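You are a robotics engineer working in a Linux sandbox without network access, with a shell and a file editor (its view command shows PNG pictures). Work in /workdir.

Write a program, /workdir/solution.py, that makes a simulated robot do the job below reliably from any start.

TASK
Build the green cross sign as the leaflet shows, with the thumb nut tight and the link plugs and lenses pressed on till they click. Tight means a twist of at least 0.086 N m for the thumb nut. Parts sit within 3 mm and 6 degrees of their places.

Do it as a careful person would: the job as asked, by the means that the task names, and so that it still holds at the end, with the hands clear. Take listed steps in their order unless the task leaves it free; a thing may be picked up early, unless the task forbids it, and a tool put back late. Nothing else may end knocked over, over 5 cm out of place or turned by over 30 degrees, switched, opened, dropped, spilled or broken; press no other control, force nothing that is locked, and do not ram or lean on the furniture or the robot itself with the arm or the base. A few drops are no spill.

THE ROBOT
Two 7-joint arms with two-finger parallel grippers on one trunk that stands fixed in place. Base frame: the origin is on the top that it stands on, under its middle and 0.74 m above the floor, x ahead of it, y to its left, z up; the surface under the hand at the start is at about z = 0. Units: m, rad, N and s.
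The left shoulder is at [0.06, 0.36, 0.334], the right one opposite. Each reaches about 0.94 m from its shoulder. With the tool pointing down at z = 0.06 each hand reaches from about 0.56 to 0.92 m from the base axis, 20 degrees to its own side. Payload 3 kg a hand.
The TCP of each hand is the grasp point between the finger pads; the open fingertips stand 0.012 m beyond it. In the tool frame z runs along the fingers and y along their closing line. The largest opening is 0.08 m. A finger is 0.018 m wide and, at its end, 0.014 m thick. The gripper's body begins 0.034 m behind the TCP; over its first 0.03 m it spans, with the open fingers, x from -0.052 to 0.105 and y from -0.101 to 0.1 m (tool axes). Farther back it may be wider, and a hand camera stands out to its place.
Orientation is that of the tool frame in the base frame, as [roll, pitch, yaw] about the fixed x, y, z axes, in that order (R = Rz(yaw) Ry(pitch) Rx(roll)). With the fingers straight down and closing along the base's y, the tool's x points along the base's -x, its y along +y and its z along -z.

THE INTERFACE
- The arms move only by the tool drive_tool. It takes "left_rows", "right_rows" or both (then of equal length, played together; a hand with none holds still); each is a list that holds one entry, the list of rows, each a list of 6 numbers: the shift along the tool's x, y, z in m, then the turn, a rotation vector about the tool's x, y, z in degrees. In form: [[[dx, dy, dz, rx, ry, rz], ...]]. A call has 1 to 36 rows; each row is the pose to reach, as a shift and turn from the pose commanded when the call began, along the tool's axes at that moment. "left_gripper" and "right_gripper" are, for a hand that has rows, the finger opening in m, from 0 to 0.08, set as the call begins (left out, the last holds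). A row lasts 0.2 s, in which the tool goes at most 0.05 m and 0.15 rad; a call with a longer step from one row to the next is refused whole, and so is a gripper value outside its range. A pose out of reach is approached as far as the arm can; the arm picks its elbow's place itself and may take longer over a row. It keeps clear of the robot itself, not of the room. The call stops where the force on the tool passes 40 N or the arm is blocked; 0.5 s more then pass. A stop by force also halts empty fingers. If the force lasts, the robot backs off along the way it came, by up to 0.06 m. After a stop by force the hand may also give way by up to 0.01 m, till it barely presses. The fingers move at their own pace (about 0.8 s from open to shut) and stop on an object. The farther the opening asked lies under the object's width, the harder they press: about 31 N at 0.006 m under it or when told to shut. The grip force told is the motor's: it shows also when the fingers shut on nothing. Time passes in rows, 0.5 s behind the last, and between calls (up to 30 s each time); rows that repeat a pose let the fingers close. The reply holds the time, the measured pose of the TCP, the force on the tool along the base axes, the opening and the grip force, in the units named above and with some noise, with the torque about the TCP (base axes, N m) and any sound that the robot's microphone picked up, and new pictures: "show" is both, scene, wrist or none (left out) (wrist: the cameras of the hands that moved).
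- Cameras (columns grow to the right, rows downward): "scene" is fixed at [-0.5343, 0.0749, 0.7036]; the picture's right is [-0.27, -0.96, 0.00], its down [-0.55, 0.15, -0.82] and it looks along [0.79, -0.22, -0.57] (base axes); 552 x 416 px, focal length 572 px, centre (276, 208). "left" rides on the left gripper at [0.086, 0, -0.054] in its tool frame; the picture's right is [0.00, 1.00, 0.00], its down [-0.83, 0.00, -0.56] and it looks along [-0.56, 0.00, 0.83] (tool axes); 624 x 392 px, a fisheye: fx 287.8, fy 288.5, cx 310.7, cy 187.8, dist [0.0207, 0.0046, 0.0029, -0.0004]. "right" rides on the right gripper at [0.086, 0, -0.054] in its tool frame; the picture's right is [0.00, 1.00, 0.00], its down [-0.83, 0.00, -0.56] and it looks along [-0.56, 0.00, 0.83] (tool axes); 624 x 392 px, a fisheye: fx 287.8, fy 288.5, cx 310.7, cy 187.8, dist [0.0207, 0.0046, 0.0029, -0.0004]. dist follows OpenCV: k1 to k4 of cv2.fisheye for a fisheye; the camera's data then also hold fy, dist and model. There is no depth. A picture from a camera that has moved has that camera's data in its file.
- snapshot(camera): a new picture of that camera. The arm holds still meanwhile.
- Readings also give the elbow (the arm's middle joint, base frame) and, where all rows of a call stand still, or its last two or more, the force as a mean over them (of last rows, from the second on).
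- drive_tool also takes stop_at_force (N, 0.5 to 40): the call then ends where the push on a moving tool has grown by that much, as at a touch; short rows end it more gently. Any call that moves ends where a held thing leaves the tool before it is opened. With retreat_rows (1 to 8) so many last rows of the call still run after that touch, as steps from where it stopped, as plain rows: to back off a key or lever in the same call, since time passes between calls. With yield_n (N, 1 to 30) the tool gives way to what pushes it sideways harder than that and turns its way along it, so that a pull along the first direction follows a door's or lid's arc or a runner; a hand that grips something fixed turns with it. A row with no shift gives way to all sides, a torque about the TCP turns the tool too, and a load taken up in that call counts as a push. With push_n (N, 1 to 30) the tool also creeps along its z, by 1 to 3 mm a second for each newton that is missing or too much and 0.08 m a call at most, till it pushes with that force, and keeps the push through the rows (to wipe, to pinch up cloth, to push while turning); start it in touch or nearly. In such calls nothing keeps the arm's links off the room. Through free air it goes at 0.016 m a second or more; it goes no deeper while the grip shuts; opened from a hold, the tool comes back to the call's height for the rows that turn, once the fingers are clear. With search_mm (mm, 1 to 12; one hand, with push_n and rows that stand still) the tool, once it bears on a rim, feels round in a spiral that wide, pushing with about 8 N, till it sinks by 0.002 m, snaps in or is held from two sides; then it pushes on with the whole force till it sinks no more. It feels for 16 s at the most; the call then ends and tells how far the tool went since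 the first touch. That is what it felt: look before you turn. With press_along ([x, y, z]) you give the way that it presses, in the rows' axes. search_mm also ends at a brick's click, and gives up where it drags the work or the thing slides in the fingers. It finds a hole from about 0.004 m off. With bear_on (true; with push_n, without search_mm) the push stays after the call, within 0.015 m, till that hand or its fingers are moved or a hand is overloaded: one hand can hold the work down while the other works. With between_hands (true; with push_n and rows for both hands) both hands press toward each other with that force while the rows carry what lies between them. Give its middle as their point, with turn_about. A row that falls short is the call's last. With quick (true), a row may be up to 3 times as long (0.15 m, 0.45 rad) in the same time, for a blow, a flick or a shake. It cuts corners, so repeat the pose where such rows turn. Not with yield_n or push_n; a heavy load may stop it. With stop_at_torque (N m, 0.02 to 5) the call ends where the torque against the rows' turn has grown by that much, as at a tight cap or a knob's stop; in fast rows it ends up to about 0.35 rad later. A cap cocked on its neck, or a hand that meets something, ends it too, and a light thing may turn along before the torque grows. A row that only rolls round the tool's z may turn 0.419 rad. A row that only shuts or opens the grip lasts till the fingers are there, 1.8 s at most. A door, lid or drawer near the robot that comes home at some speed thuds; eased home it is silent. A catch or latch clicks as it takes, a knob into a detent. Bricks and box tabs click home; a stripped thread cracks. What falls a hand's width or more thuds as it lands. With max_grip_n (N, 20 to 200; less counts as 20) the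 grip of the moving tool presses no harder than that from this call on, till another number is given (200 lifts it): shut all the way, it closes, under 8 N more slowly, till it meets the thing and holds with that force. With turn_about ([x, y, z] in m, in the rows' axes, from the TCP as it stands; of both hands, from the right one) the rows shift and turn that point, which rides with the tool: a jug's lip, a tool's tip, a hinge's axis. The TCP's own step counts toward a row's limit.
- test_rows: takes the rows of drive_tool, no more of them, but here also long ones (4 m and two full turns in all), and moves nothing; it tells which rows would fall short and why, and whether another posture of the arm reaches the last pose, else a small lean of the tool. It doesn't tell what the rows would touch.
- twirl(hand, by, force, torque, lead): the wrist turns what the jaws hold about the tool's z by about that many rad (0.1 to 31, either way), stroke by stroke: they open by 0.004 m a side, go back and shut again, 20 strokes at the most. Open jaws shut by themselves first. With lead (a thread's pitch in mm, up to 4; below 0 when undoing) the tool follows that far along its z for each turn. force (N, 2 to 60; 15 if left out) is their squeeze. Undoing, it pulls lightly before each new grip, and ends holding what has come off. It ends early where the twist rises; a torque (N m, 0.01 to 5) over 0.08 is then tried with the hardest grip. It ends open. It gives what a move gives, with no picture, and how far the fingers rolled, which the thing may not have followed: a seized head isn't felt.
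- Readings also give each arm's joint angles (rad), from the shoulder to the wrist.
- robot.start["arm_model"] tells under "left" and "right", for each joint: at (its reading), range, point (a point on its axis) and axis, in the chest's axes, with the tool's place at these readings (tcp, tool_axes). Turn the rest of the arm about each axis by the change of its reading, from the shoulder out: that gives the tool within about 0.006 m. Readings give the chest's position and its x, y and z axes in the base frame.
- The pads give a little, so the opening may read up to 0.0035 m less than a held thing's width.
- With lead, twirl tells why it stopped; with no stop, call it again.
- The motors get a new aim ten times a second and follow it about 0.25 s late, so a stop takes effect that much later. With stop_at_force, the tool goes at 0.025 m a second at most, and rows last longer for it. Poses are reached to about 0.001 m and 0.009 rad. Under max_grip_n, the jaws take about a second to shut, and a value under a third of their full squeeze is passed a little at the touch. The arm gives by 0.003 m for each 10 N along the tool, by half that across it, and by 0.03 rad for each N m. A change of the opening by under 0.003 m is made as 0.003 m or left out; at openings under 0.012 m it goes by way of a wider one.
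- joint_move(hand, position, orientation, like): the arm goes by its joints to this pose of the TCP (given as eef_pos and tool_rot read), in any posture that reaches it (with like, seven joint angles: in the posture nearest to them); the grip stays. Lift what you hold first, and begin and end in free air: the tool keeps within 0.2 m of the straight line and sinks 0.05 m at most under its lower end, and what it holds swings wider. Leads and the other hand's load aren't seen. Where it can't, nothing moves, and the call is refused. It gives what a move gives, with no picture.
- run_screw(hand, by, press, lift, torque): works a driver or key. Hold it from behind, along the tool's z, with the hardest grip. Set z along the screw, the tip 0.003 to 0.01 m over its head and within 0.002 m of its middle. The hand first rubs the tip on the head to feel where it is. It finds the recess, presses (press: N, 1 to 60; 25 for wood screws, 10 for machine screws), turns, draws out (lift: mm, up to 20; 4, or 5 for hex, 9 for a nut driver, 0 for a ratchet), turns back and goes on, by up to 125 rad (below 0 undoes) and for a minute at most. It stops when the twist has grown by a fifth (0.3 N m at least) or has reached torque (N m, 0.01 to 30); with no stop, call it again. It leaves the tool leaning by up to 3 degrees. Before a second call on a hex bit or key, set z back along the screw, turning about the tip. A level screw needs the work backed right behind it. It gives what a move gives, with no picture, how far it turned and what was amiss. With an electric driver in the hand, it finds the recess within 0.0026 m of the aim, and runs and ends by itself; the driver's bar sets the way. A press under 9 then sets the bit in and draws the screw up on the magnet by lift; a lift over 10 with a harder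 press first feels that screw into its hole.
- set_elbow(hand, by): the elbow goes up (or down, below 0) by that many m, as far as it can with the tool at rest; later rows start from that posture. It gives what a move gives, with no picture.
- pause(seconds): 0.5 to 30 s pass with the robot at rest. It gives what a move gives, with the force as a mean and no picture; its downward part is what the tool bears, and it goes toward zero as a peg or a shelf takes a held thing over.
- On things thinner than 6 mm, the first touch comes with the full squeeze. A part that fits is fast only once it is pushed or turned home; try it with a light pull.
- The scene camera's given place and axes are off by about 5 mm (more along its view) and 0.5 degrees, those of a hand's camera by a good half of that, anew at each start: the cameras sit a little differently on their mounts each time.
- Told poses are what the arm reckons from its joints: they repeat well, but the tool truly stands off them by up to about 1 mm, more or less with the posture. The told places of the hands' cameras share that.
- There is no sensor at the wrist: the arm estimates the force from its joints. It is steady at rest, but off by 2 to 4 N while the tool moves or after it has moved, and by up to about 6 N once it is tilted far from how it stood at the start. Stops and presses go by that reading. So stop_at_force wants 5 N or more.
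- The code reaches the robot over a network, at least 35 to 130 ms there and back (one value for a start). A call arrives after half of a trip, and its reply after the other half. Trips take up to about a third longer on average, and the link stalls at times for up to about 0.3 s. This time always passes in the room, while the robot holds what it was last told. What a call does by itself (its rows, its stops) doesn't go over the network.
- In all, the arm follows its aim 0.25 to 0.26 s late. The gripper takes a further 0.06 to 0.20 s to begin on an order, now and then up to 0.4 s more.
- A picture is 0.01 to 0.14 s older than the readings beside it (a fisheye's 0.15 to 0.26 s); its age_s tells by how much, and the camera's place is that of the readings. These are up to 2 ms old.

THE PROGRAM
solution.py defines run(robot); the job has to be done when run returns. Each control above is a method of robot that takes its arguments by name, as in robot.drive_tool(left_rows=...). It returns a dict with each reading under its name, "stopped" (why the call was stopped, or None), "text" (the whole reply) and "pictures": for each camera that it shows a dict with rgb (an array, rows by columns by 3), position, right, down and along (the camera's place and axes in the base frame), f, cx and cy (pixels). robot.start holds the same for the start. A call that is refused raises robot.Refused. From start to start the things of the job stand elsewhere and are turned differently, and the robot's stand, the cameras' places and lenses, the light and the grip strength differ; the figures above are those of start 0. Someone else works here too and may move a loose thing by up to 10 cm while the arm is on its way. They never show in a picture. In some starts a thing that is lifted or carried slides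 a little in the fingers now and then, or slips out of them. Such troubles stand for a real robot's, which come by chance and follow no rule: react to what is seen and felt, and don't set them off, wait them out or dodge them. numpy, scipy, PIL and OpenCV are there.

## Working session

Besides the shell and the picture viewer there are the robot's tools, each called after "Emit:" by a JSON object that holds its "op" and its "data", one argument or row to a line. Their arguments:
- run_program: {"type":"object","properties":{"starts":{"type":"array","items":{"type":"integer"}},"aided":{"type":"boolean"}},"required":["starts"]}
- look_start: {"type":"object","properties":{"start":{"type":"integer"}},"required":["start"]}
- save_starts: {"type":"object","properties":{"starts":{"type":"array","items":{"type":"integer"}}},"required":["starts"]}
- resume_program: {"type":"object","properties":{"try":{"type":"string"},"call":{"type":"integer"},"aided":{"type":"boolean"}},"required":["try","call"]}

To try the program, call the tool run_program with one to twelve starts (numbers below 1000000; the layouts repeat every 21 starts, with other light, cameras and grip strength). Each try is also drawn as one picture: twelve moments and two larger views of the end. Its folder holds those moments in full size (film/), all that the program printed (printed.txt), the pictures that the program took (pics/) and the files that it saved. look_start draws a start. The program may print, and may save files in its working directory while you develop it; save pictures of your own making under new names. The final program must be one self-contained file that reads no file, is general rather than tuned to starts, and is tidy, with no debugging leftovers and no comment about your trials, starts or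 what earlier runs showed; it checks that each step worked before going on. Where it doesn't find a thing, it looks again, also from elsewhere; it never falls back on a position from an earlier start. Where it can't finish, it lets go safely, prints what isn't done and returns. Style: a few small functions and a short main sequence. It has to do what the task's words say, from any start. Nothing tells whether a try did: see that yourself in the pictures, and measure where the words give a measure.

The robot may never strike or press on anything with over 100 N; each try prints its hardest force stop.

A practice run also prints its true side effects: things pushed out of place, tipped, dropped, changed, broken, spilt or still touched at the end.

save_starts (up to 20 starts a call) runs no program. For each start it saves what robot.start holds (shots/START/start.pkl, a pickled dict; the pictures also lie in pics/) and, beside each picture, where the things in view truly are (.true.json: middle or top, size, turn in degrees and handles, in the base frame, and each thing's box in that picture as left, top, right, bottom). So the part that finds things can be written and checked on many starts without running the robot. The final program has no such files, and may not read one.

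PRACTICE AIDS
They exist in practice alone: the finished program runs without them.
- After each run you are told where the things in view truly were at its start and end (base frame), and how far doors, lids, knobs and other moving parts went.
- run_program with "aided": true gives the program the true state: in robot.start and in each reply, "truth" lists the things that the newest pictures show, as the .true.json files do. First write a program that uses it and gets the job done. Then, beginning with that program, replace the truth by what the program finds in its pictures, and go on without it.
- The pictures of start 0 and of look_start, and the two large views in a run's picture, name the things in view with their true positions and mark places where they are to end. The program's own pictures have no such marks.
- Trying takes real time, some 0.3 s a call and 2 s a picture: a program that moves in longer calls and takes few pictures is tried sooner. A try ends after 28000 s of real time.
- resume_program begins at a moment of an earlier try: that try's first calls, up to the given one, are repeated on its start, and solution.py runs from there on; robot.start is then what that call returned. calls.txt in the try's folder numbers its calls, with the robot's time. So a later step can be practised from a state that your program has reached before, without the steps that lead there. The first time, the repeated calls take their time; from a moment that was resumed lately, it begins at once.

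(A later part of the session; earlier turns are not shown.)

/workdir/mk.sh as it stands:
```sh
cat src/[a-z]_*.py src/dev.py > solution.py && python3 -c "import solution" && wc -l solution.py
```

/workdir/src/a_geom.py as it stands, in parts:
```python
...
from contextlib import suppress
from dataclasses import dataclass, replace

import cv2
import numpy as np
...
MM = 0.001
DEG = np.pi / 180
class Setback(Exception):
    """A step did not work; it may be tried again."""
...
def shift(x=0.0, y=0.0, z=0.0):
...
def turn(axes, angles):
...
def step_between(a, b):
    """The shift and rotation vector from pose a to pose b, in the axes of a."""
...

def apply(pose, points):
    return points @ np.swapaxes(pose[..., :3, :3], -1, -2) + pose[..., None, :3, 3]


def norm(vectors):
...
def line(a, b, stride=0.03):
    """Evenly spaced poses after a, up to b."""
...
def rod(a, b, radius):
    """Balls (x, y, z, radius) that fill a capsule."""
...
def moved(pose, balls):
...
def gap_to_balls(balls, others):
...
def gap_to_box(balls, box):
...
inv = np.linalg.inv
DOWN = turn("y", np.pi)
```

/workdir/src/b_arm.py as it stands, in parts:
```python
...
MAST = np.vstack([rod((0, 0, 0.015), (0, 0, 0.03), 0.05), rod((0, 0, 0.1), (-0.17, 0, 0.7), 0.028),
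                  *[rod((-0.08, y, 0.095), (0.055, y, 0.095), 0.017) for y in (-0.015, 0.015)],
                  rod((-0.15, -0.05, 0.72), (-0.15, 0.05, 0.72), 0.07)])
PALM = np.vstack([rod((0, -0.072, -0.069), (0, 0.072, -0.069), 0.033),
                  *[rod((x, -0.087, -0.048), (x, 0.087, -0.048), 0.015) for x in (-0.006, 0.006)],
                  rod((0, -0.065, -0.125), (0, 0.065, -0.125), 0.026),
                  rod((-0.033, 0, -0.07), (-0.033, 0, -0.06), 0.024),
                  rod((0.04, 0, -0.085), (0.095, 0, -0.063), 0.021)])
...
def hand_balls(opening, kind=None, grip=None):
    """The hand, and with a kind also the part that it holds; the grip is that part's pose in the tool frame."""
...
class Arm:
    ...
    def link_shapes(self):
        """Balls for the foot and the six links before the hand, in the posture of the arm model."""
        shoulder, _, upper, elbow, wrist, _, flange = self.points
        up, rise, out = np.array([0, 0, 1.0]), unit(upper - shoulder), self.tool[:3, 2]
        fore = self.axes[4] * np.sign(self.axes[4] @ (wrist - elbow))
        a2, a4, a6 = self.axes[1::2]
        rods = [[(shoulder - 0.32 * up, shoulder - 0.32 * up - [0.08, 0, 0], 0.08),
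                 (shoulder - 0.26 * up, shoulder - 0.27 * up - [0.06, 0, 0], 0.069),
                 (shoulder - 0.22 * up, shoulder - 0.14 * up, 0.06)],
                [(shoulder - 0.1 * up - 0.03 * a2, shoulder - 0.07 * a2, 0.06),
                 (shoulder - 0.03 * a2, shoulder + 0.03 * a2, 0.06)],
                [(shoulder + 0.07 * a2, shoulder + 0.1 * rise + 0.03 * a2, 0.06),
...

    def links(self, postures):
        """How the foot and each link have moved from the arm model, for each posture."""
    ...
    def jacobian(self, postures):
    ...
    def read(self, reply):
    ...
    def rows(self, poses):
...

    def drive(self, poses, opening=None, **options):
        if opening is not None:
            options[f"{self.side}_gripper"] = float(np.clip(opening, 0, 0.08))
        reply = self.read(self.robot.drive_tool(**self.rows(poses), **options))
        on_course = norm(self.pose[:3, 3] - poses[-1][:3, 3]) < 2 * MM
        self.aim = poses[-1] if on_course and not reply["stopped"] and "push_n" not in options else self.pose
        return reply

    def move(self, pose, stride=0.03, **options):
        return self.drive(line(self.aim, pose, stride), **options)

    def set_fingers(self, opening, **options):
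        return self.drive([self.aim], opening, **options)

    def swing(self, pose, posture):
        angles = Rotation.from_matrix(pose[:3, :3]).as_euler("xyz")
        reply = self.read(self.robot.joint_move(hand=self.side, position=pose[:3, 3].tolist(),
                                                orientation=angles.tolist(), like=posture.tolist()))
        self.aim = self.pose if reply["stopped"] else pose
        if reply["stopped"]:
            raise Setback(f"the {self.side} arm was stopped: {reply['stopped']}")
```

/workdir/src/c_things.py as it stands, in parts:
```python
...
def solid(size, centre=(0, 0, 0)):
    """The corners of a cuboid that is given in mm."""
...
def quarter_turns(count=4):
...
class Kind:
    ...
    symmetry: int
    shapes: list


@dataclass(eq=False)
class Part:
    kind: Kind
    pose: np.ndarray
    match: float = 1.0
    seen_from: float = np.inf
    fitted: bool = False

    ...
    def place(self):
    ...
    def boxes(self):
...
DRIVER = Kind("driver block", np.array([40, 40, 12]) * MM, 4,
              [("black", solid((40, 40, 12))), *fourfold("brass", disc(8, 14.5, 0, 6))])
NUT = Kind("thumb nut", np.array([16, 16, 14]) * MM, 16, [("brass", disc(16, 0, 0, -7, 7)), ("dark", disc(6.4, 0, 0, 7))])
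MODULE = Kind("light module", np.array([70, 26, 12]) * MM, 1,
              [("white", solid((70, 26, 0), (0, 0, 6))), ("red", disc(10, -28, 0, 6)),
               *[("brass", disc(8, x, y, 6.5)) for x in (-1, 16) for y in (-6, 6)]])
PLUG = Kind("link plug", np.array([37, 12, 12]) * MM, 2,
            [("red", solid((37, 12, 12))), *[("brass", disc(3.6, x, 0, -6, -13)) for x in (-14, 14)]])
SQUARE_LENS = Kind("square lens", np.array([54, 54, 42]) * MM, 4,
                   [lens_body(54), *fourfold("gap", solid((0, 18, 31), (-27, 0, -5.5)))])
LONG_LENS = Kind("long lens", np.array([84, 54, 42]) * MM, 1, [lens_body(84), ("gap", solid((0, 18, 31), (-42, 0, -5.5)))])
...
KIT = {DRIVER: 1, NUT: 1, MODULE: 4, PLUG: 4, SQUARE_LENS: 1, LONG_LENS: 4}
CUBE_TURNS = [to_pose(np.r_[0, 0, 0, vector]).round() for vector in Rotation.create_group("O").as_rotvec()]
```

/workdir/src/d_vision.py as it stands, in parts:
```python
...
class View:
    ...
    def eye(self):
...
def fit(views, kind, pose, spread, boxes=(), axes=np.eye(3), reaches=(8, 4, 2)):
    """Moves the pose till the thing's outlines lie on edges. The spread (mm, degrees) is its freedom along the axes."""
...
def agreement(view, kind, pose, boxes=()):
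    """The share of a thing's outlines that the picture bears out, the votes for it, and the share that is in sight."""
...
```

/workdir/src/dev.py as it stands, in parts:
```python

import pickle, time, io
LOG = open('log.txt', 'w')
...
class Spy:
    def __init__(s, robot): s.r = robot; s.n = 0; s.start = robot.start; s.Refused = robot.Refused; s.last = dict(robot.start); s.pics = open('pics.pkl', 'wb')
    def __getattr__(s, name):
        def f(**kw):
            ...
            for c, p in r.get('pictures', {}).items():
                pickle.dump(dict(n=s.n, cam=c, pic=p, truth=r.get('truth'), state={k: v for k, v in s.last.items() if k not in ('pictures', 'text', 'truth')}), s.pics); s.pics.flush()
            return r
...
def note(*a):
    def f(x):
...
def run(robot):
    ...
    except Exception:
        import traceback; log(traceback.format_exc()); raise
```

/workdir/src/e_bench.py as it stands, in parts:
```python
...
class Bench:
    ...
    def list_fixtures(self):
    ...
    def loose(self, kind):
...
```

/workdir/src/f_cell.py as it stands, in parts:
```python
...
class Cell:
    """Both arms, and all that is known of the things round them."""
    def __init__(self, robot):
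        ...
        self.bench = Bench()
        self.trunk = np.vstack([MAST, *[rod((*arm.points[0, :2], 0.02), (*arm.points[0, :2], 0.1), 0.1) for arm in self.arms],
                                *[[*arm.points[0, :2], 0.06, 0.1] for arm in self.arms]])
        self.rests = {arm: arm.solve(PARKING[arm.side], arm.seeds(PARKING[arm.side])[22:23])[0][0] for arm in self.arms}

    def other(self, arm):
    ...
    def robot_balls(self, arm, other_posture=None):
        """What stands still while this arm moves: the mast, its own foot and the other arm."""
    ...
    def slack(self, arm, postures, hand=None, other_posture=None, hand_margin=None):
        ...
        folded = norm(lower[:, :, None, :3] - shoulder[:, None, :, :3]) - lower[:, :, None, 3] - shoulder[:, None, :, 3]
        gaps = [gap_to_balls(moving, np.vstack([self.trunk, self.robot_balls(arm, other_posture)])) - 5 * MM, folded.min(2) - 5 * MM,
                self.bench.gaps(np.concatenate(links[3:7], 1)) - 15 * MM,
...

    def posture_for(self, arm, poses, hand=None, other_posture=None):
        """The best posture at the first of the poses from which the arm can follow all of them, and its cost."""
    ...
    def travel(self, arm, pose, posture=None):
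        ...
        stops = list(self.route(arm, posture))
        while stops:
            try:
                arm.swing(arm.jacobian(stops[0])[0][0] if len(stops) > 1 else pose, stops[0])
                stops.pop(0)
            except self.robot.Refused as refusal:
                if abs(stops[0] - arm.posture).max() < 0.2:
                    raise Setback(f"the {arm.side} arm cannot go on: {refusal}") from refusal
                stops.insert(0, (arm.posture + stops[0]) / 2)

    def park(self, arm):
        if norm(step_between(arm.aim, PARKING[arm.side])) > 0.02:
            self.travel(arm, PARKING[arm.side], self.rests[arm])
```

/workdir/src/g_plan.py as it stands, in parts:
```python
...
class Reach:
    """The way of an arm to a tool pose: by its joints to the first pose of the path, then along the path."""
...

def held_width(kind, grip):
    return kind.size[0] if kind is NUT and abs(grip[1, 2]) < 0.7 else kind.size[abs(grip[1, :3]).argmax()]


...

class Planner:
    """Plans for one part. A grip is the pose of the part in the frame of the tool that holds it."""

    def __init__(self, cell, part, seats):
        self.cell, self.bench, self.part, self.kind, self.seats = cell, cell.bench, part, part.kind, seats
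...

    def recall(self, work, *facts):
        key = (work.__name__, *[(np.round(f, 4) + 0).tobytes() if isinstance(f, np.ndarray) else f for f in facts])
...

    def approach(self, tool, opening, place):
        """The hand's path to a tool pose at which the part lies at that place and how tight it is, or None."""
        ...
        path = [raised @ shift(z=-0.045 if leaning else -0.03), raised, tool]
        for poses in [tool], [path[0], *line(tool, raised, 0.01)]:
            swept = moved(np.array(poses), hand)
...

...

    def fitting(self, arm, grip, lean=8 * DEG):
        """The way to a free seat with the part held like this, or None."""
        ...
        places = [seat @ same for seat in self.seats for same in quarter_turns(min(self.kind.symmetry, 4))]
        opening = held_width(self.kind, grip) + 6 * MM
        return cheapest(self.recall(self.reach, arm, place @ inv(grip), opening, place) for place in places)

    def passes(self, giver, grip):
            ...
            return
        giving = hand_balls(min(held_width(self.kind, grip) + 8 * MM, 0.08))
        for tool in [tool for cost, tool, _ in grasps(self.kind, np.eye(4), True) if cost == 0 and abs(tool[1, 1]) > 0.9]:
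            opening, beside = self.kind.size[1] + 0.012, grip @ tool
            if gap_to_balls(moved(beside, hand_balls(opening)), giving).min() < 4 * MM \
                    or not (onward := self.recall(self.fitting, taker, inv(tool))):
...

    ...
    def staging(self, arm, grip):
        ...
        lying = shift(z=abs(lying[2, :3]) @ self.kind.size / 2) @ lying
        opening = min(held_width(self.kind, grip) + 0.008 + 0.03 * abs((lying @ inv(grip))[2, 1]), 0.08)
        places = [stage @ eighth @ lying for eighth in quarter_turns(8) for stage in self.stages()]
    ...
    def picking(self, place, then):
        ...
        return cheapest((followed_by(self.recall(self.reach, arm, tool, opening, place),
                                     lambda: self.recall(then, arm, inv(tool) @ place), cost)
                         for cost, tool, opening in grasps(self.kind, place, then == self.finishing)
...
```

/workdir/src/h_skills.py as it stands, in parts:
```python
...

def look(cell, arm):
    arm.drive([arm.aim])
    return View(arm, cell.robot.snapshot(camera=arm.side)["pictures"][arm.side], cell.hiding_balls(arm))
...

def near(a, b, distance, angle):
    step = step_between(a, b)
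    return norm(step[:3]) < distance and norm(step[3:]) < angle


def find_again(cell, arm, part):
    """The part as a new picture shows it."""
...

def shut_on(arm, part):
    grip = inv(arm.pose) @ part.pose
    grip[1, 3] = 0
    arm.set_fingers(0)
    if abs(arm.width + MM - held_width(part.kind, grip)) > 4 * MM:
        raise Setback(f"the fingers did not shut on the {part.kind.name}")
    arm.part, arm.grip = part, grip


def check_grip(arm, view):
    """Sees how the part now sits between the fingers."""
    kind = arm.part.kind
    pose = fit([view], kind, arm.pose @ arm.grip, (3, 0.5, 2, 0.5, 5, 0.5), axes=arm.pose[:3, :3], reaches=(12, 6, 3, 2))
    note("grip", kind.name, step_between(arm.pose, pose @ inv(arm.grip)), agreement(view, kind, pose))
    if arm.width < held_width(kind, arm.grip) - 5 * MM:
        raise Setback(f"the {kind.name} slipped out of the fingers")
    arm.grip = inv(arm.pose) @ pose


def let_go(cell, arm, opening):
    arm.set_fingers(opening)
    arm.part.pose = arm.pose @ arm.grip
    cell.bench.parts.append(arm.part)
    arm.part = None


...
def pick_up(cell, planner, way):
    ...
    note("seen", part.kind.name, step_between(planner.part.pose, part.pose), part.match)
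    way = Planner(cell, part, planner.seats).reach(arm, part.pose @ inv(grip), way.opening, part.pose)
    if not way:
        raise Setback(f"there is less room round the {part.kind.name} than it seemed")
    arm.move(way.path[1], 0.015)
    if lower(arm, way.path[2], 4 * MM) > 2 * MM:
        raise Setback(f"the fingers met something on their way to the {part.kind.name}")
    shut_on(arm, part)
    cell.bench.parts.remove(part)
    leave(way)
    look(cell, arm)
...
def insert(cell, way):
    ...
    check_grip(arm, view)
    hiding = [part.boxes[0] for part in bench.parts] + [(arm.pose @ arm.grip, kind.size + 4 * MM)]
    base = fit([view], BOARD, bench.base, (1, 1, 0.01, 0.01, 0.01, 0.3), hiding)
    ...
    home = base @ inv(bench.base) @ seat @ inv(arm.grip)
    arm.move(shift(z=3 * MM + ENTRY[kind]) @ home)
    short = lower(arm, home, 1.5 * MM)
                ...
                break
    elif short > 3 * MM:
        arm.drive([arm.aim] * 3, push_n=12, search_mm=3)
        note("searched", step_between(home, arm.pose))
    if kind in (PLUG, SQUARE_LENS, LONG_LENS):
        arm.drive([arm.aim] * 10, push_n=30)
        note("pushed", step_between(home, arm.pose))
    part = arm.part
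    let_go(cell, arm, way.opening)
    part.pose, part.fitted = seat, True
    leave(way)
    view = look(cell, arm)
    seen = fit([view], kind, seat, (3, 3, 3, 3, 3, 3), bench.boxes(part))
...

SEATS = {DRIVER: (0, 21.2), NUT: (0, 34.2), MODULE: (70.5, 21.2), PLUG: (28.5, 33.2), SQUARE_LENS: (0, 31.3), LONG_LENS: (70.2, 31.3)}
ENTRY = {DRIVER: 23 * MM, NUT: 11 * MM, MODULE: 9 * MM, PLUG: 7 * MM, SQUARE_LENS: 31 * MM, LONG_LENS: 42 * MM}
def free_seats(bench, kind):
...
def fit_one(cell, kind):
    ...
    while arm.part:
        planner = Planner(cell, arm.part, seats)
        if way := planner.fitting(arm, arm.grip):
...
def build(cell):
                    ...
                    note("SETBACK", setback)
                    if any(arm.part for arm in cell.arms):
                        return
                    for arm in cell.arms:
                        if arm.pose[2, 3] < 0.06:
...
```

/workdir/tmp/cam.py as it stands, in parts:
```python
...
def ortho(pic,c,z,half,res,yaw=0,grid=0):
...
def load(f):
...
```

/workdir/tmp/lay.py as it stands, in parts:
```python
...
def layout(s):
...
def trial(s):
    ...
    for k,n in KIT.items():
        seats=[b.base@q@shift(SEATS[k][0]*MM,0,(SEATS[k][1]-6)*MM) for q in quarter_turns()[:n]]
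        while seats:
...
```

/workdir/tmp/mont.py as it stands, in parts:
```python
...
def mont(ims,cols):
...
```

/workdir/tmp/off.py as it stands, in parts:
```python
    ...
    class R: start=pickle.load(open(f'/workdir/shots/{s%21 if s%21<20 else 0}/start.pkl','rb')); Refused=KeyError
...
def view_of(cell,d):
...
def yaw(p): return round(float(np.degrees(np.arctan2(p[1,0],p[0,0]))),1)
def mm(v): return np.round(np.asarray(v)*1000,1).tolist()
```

```bash
cd /workdir && cat > tmp/ed.py <<'E'
def ed(name,*pairs):
    p='/workdir/src/'+name; s=open(p).read()
    for a,b in zip(pairs[::2],pairs[1::2]):
        if isinstance(a,tuple):
            assert s.count(a[0])==1,(a[0],s.count(a[0])); i=s.index(a[0]); j=s.index(a[1],i+1) if a[1] else len(s); s=s[:i]+b+s[j:]
        else:
            assert s.count(a)==1,(a,s.count(a)); s=s.replace(a,b)
    open(p,'w').write(s)
E
cat > tmp/t.py <<'E'
from ed import ed
ed('f_cell.py',('        self.trunk = np.vstack','        self.rests'),
'''        self.trunk = np.vstack([MAST, *[arm.shapes[0] for arm in self.arms],
                                *[rod((*arm.points[0, :2], 0.065), (*arm.points[0, :2], 0.1), 0.1) for arm in self.arms]])
        self.failed_grasps = []
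''',
('        while stops:','    def park'),'''        while stops:
            goal = arm.jacobian(stops[0])[0][0] if len(stops) > 1 else pose
            try:
                arm.swing(goal, stops[0])
            except self.robot.Refused:
                if abs(stops[0] - arm.posture).max() > 0.35 and len(stops) < 8:
                    stops.insert(0, (arm.posture + stops[0]) / 2)
                    continue
                arm.move(goal)
            stops.pop(0)

''')
ed('b_arm.py',('    def drive(self',None),'''    def drive(self, poses, opening=None, **options):
        if opening is not None:
            options[f"{self.side}_gripper"] = float(np.clip(opening, 0, 0.08))
        reply = self.read(self.robot.drive_tool(**self.rows(poses), **options))
        on_course = norm(self.pose[:3, 3] - poses[-1][:3, 3]) < 2 * MM
        self.aim = poses[-1] if on_course and not reply["stopped"] and "push_n" not in options else self.pose
        self.check_load()
        return reply

    def move(self, pose, stride=0.02):
        self.check_arrival(self.drive(line(self.aim, pose, stride)), pose)

    def set_fingers(self, opening):
        self.drive([self.aim], opening)

    def swing(self, pose, posture):
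        angles = Rotation.from_matrix(pose[:3, :3]).as_euler("xyz")
        reply = self.read(self.robot.joint_move(hand=self.side, position=pose[:3, 3].tolist(),
                                                orientation=angles.tolist(), like=posture.tolist()))
        self.aim = self.pose if reply["stopped"] else pose
        self.check_load()
        self.check_arrival(reply, pose)

    def check_arrival(self, reply, pose):
        if reply["stopped"] or not near(self.pose, pose, 6 * MM, 3 * DEG):
            raise Setback(f"the {self.side} hand did not get to {pose[:3, 3].round(2)}")

    def check_load(self):
        if self.part and self.width < 8 * MM:
            lost, self.part = self.part, None
            raise Setback(f"a {lost.kind.name} slipped out of the fingers")
''')
ed('a_geom.py','def apply(pose','''def near(a, b, distance, angle):
    step = step_between(a, b)
    return norm(step[:3]) < distance and norm(step[3:]) < angle


def apply(pose''')
ed('c_things.py','''    shapes: list

''','''    shapes: list

    @cached_property
    def body(self):
        """Points that fill the thing."""
        lattice = np.stack(np.meshgrid(*[np.linspace(-0.5, 0.5, 15)] * 3), -1).reshape(-1, 3)
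        lattice = lattice[norm(lattice[:, :2]) < 0.51] if self is NUT else lattice
        return np.vstack([apply(box, lattice * size) for box, size in Part(self, np.eye(4)).boxes])

''')
ed('a_geom.py','from dataclasses import dataclass, replace\n','from dataclasses import dataclass, replace\nfrom functools import cached_property\n')
ed('g_plan.py',('def held_width','class Planner'),'''def pinched(kind, grip):
    """The grip once the fingers have pushed the part to their middle, and its width between them."""
    body = apply(grip, kind.body)
    between = body[(abs(body[:, 0]) < 0.0115) & (body[:, 2] < 0.013), 1]
    low, high = (between.min(), between.max()) if len(between) else (0, 0)
    return shift(y=-(low + high) / 2) @ grip, high - low


def grasps(kind, pose, square):
    """Ways to take a part from above, the plainest first: cost, tool pose and opening.

    In a square grasp the pads meet two faces flat on. The others serve to get a part out of a tight spot:
    the hand leans, is skewed, takes an end, or stands aside so that one finger sweeps the part in.
    """
    standing_nut = kind is NUT and abs(pose[2, 2]) > 0.8
    ways = [way for way in CUBE_TURNS if (pose @ way)[2, 2] > 0.8]
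    ways = [ways[0] @ way for way in quarter_turns(24)] if standing_nut else ways
    end = max(kind.size) / 2 - 0.01
    manners = itertools.product((0, -20), [0], [0], [0], [0]) if square else itertools.product(
        (0, 20, -20, -26, 32, 42, 50), (0, 14, -14, 25, -25) if min(kind.size) > 0.02 else [0],
        [0] if standing_nut else (0, 11, -11, 22, -22), (0, 5 * MM, -5 * MM, end, -end), (0, 0.5, -0.5, 1, -1))
    manners = [(abs(tilt) / 20 + abs(roll) / 6 + abs(skew) / 8 + 0.6 * bool(along) + 3 * abs(sweep) + risk,
                tilt, roll, skew, along, sweep, spare)
               for tilt, roll, skew, along, sweep in manners for spare, risk in ((14 * MM, 0), (5 * MM, 1))[bool(sweep):]]
    for (cost, tilt, roll, skew, along, sweep, spare), way in itertools.product(sorted(manners), ways):
        length, width, height = kind.size if standing_nut else abs(way[:3, :3].T) @ kind.size
        hand = turn("yxz", np.array([tilt, roll, skew]) * DEG) @ DOWN
        tips = apply(hand, solid((18, width / MM, 0), (0, 0, 12)))[:, 2].reshape(2, 2).min(0)
        depth = 11 * MM if roll or kind is SQUARE_LENS else 18 * MM
        z = max(1.5 * MM - height / 2 - tips.min(), height / 2 - depth - tips.max())
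        astray = abs(along) + width / 2 * abs(np.sin(skew * DEG)) - length / 2
        if width < 0.072 and height / 2 - z - tips.max() > 4 * MM and astray < 4 * MM:
            tool = way @ shift(along - 4 * MM * hand[0, 2], -4 * MM * hand[1, 2], z) @ hand
            grip, width = pinched(kind, inv(tool))
            opening = min(width + spare, 0.08)
            aside = sweep * (0.08 - opening) / 2
            yield cost, pose @ inv(grip) @ shift(y=aside), opening + 2 * abs(aside)


''',
('    def __init__(self, cell, part, seats)','    def recall'),'''    def __init__(self, cell, part, seats, lenience=0.0):
        self.cell, self.bench, self.part, self.kind, self.seats = cell, cell.bench, part, part.kind, seats
        self.lenience, self.known = lenience, {}

''',
('        for poses in [tool], [path[0]','    def fitting'),'''        closing = np.vstack([hand_balls(width) for width in np.linspace(opening, pinched(self.kind, inv(tool) @ place)[1], 3)])
        for poses in [tool], [path[0], *line(tool, raised, 0.01)]:
            swept = moved(np.array(poses), hand)
            needed = np.where(np.arange(len(hand)) < len(PALM), 3 * MM, 0.7 * MM) - self.lenience
            if ((to_trunk := gap_to_balls(swept, self.cell.trunk) - 3 * MM) < needed).any():
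                return None
            gaps = np.min([to_trunk, self.bench.gaps(swept, self.part), *[gap_to_box(swept, box) for box in own]], 0)
            if (gaps < needed).any():
                return None
        if self.bench.gaps(moved(tool, closing), self.part).min() > -self.lenience:
            return path, max(0, 2 - gaps[:, :len(PALM)].min() / 0.008)

    def reach(self, arm, tool, opening, place):
        """The way of this arm to such a tool pose, or None."""
        path, tight = self.recall(self.approach, tool, opening, place) or (None, 0)
        if path:
            posture, cost = self.cell.posture_for(arm, path[::2], hand_balls(opening), self.cell.rests[self.cell.other(arm)])
            cost += tight + 4 * sum(other is arm and near(tool, failed, 0.012, 12 * DEG) for other, failed in self.cell.failed_grasps)
            return None if posture is None else Reach(arm, path, posture, opening, cost)

''',
'opening = held_width(self.kind, grip) + 6 * MM','opening = pinched(self.kind, grip)[1] + 6 * MM',
'min(held_width(self.kind, grip) + 8 * MM, 0.08))','min(pinched(self.kind, grip)[1] + 8 * MM, 0.08))',
'min(held_width(self.kind, grip) + 0.008','min(pinched(self.kind, grip)[1] + 0.008',
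'giving).min() < 4 * MM','giving).min() < 4 * MM - self.lenience',
'self.recall(then, arm, inv(tool) @ place)','self.recall(then, arm, pinched(self.kind, inv(tool) @ place)[0])')
ed('f_cell.py','''np.vstack([self.trunk, self.robot_balls(arm, other_posture)])) - 5 * MM, folded''','''np.vstack([self.trunk, self.robot_balls(arm, other_posture)])) - 2 * MM,
                gap_to_balls(np.concatenate(links[3:7], 1), np.vstack([self.trunk, self.robot_balls(arm, other_posture)])) - 9 * MM, folded''')
ed('h_skills.py',('def near(a, b','def find_again'),'',
('def shut_on','def let_go'),'''def shut_on(arm, part):
    grip, width = pinched(part.kind, inv(arm.pose) @ part.pose)
    arm.set_fingers(0)
    if not part.kind.size[abs(grip[1, :3]).argmax()] - 5 * MM < arm.width < width + 3 * MM:
        raise Setback(f"the fingers did not shut on the {part.kind.name}")
    arm.part, arm.grip = part, grip


def check_grip(arm, view):
    """Sees how the part now sits between the fingers."""
    kind = arm.part.kind
    pose = fit([view], kind, arm.pose @ arm.grip, (3, 0.05, 2, 0.05, 5, 0.05), axes=arm.pose[:3, :3], reaches=(12, 6, 3, 2))
    note("grip", kind.name, step_between(arm.pose, pose @ inv(arm.grip)), agreement(view, kind, pose))
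    arm.grip = inv(arm.pose) @ pose


''',
'''    arm.set_fingers(opening)
    arm.part.pose = arm.pose @ arm.grip
    cell.bench.parts.append(arm.part)
    arm.part = None
''','''    arm.part.pose, arm.part.seen_from = arm.pose @ arm.grip, np.inf
    cell.bench.parts.append(arm.part)
    arm.part = None
    arm.set_fingers(opening)
''',
'Planner(cell, part, planner.seats).reach','Planner(cell, part, planner.seats, MM).reach',
'''    arm.move(way.path[1], 0.015)
    if lower''','''    cell.failed_grasps.append((arm, way.path[2]))
    arm.move(way.path[1], 0.015)
    if lower''',
'''    cell.bench.parts.remove(part)
''','''    cell.failed_grasps.pop()
    cell.bench.parts.remove(part)
''',
('    hiding = [part.boxes[0]','    arm.move(shift(z=3 * MM + ENTRY'),'''    home = seat @ inv(arm.grip)
''',
('    look(cell, arm)\n    if kind is NUT','    if kind in (PLUG'),'''    if short > 3 * MM:
        arm.drive([arm.aim] * 3, push_n=12, search_mm=3)
        note("searched", step_between(home, arm.pose))
    if kind is NUT:
        for _ in range(4):
            look(cell, arm)
            reply = arm.read(cell.robot.twirl(hand=arm.side, by=25, force=15, torque=0.13, lead=1))
            arm.aim = arm.pose
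            if "twist" in reply["text"]:
                break
''',
('SEATS = {','ENTRY'),'''SEATS = {DRIVER: (0, 22), NUT: (0, 35), MODULE: (70.5, 22), PLUG: (28.5, 34), SQUARE_LENS: (0, 32), LONG_LENS: (70.5, 32)}
''',
'planner = Planner(cell, arm.part, seats)','planner = Planner(cell, arm.part, seats, MM)',
'''                    if any(arm.part for arm in cell.arms):
                        return
''','''                    if any(arm.part for arm in cell.arms) or "slipped" in str(setback):
                        for arm in cell.arms:
                            look(cell, arm)
                        return
''')
E
python3 tmp/t.py && sed -i 's/^SEATS={.*$//; s/(SEATS\[k\]\[1\]-6)/SEATS[k][1]/' tmp/lay.py && time OMP_NUM_THREADS=1 python3 tmp/lay.py 1 5 6 10 15 16
```

```text
1 13s dri:LS4 thu:L0 lig:L1 lig:L1 lig:R1 lig:RS1 lin:RS1 lin:R3 lin:LS5 lin:Lp6 squ:R3 lon:R1 lon:R1 lon:L3 lon:RS6
5 6s dri:L0 thu:LS4 lig:LS3 lig:L2 lig:L2 lig:LS2 lin:Rp4 lin:Lp4 lin:Rp3 squ:R2 lon:RS4 lon:R3 lon:L3 lon:RS2
6 13s dri:R1 thu:RS8 lig:L1 lig:L0 lig:R2 lig:L1 lin:LS1 lin:RS1 lin:LS3 lin:RS3 squ:R3 lon:R1 lon:LS3 lon:L2 lon:R1
10 12s dri:L3 **FAIL thumb nut [145.0, -293.0] -169.0** lig:L1 lig:LS2 lig:L1 lig:L0 lin:Rp2 lin:RS4 lin:Lp5 lin:RS2 squ:R2 lon:LS3 lon:RS4 lon:L1 lon:RS2
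15 14s dri:L2 thu:R1 lig:LS1 lig:LS5 lig:L1 lig:R1 lin:Lp3 lin:RS5 lin:Rp2 lin:R1 squ:R2 lon:L3 lon:RS4 lon:R2 lon:RS0
16 13s dri:LS5 thu:L1 lig:R1 lig:L1 lig:LS2 lig:R1 lin:Lp3 lin:LS5 lin:RS2 lin:Lp5 squ:R2 lon:RS6 lon:R3 lon:R1 lon:RS1
real	0m38.193s
user	1m10.245s
sys	0m0.205s
```

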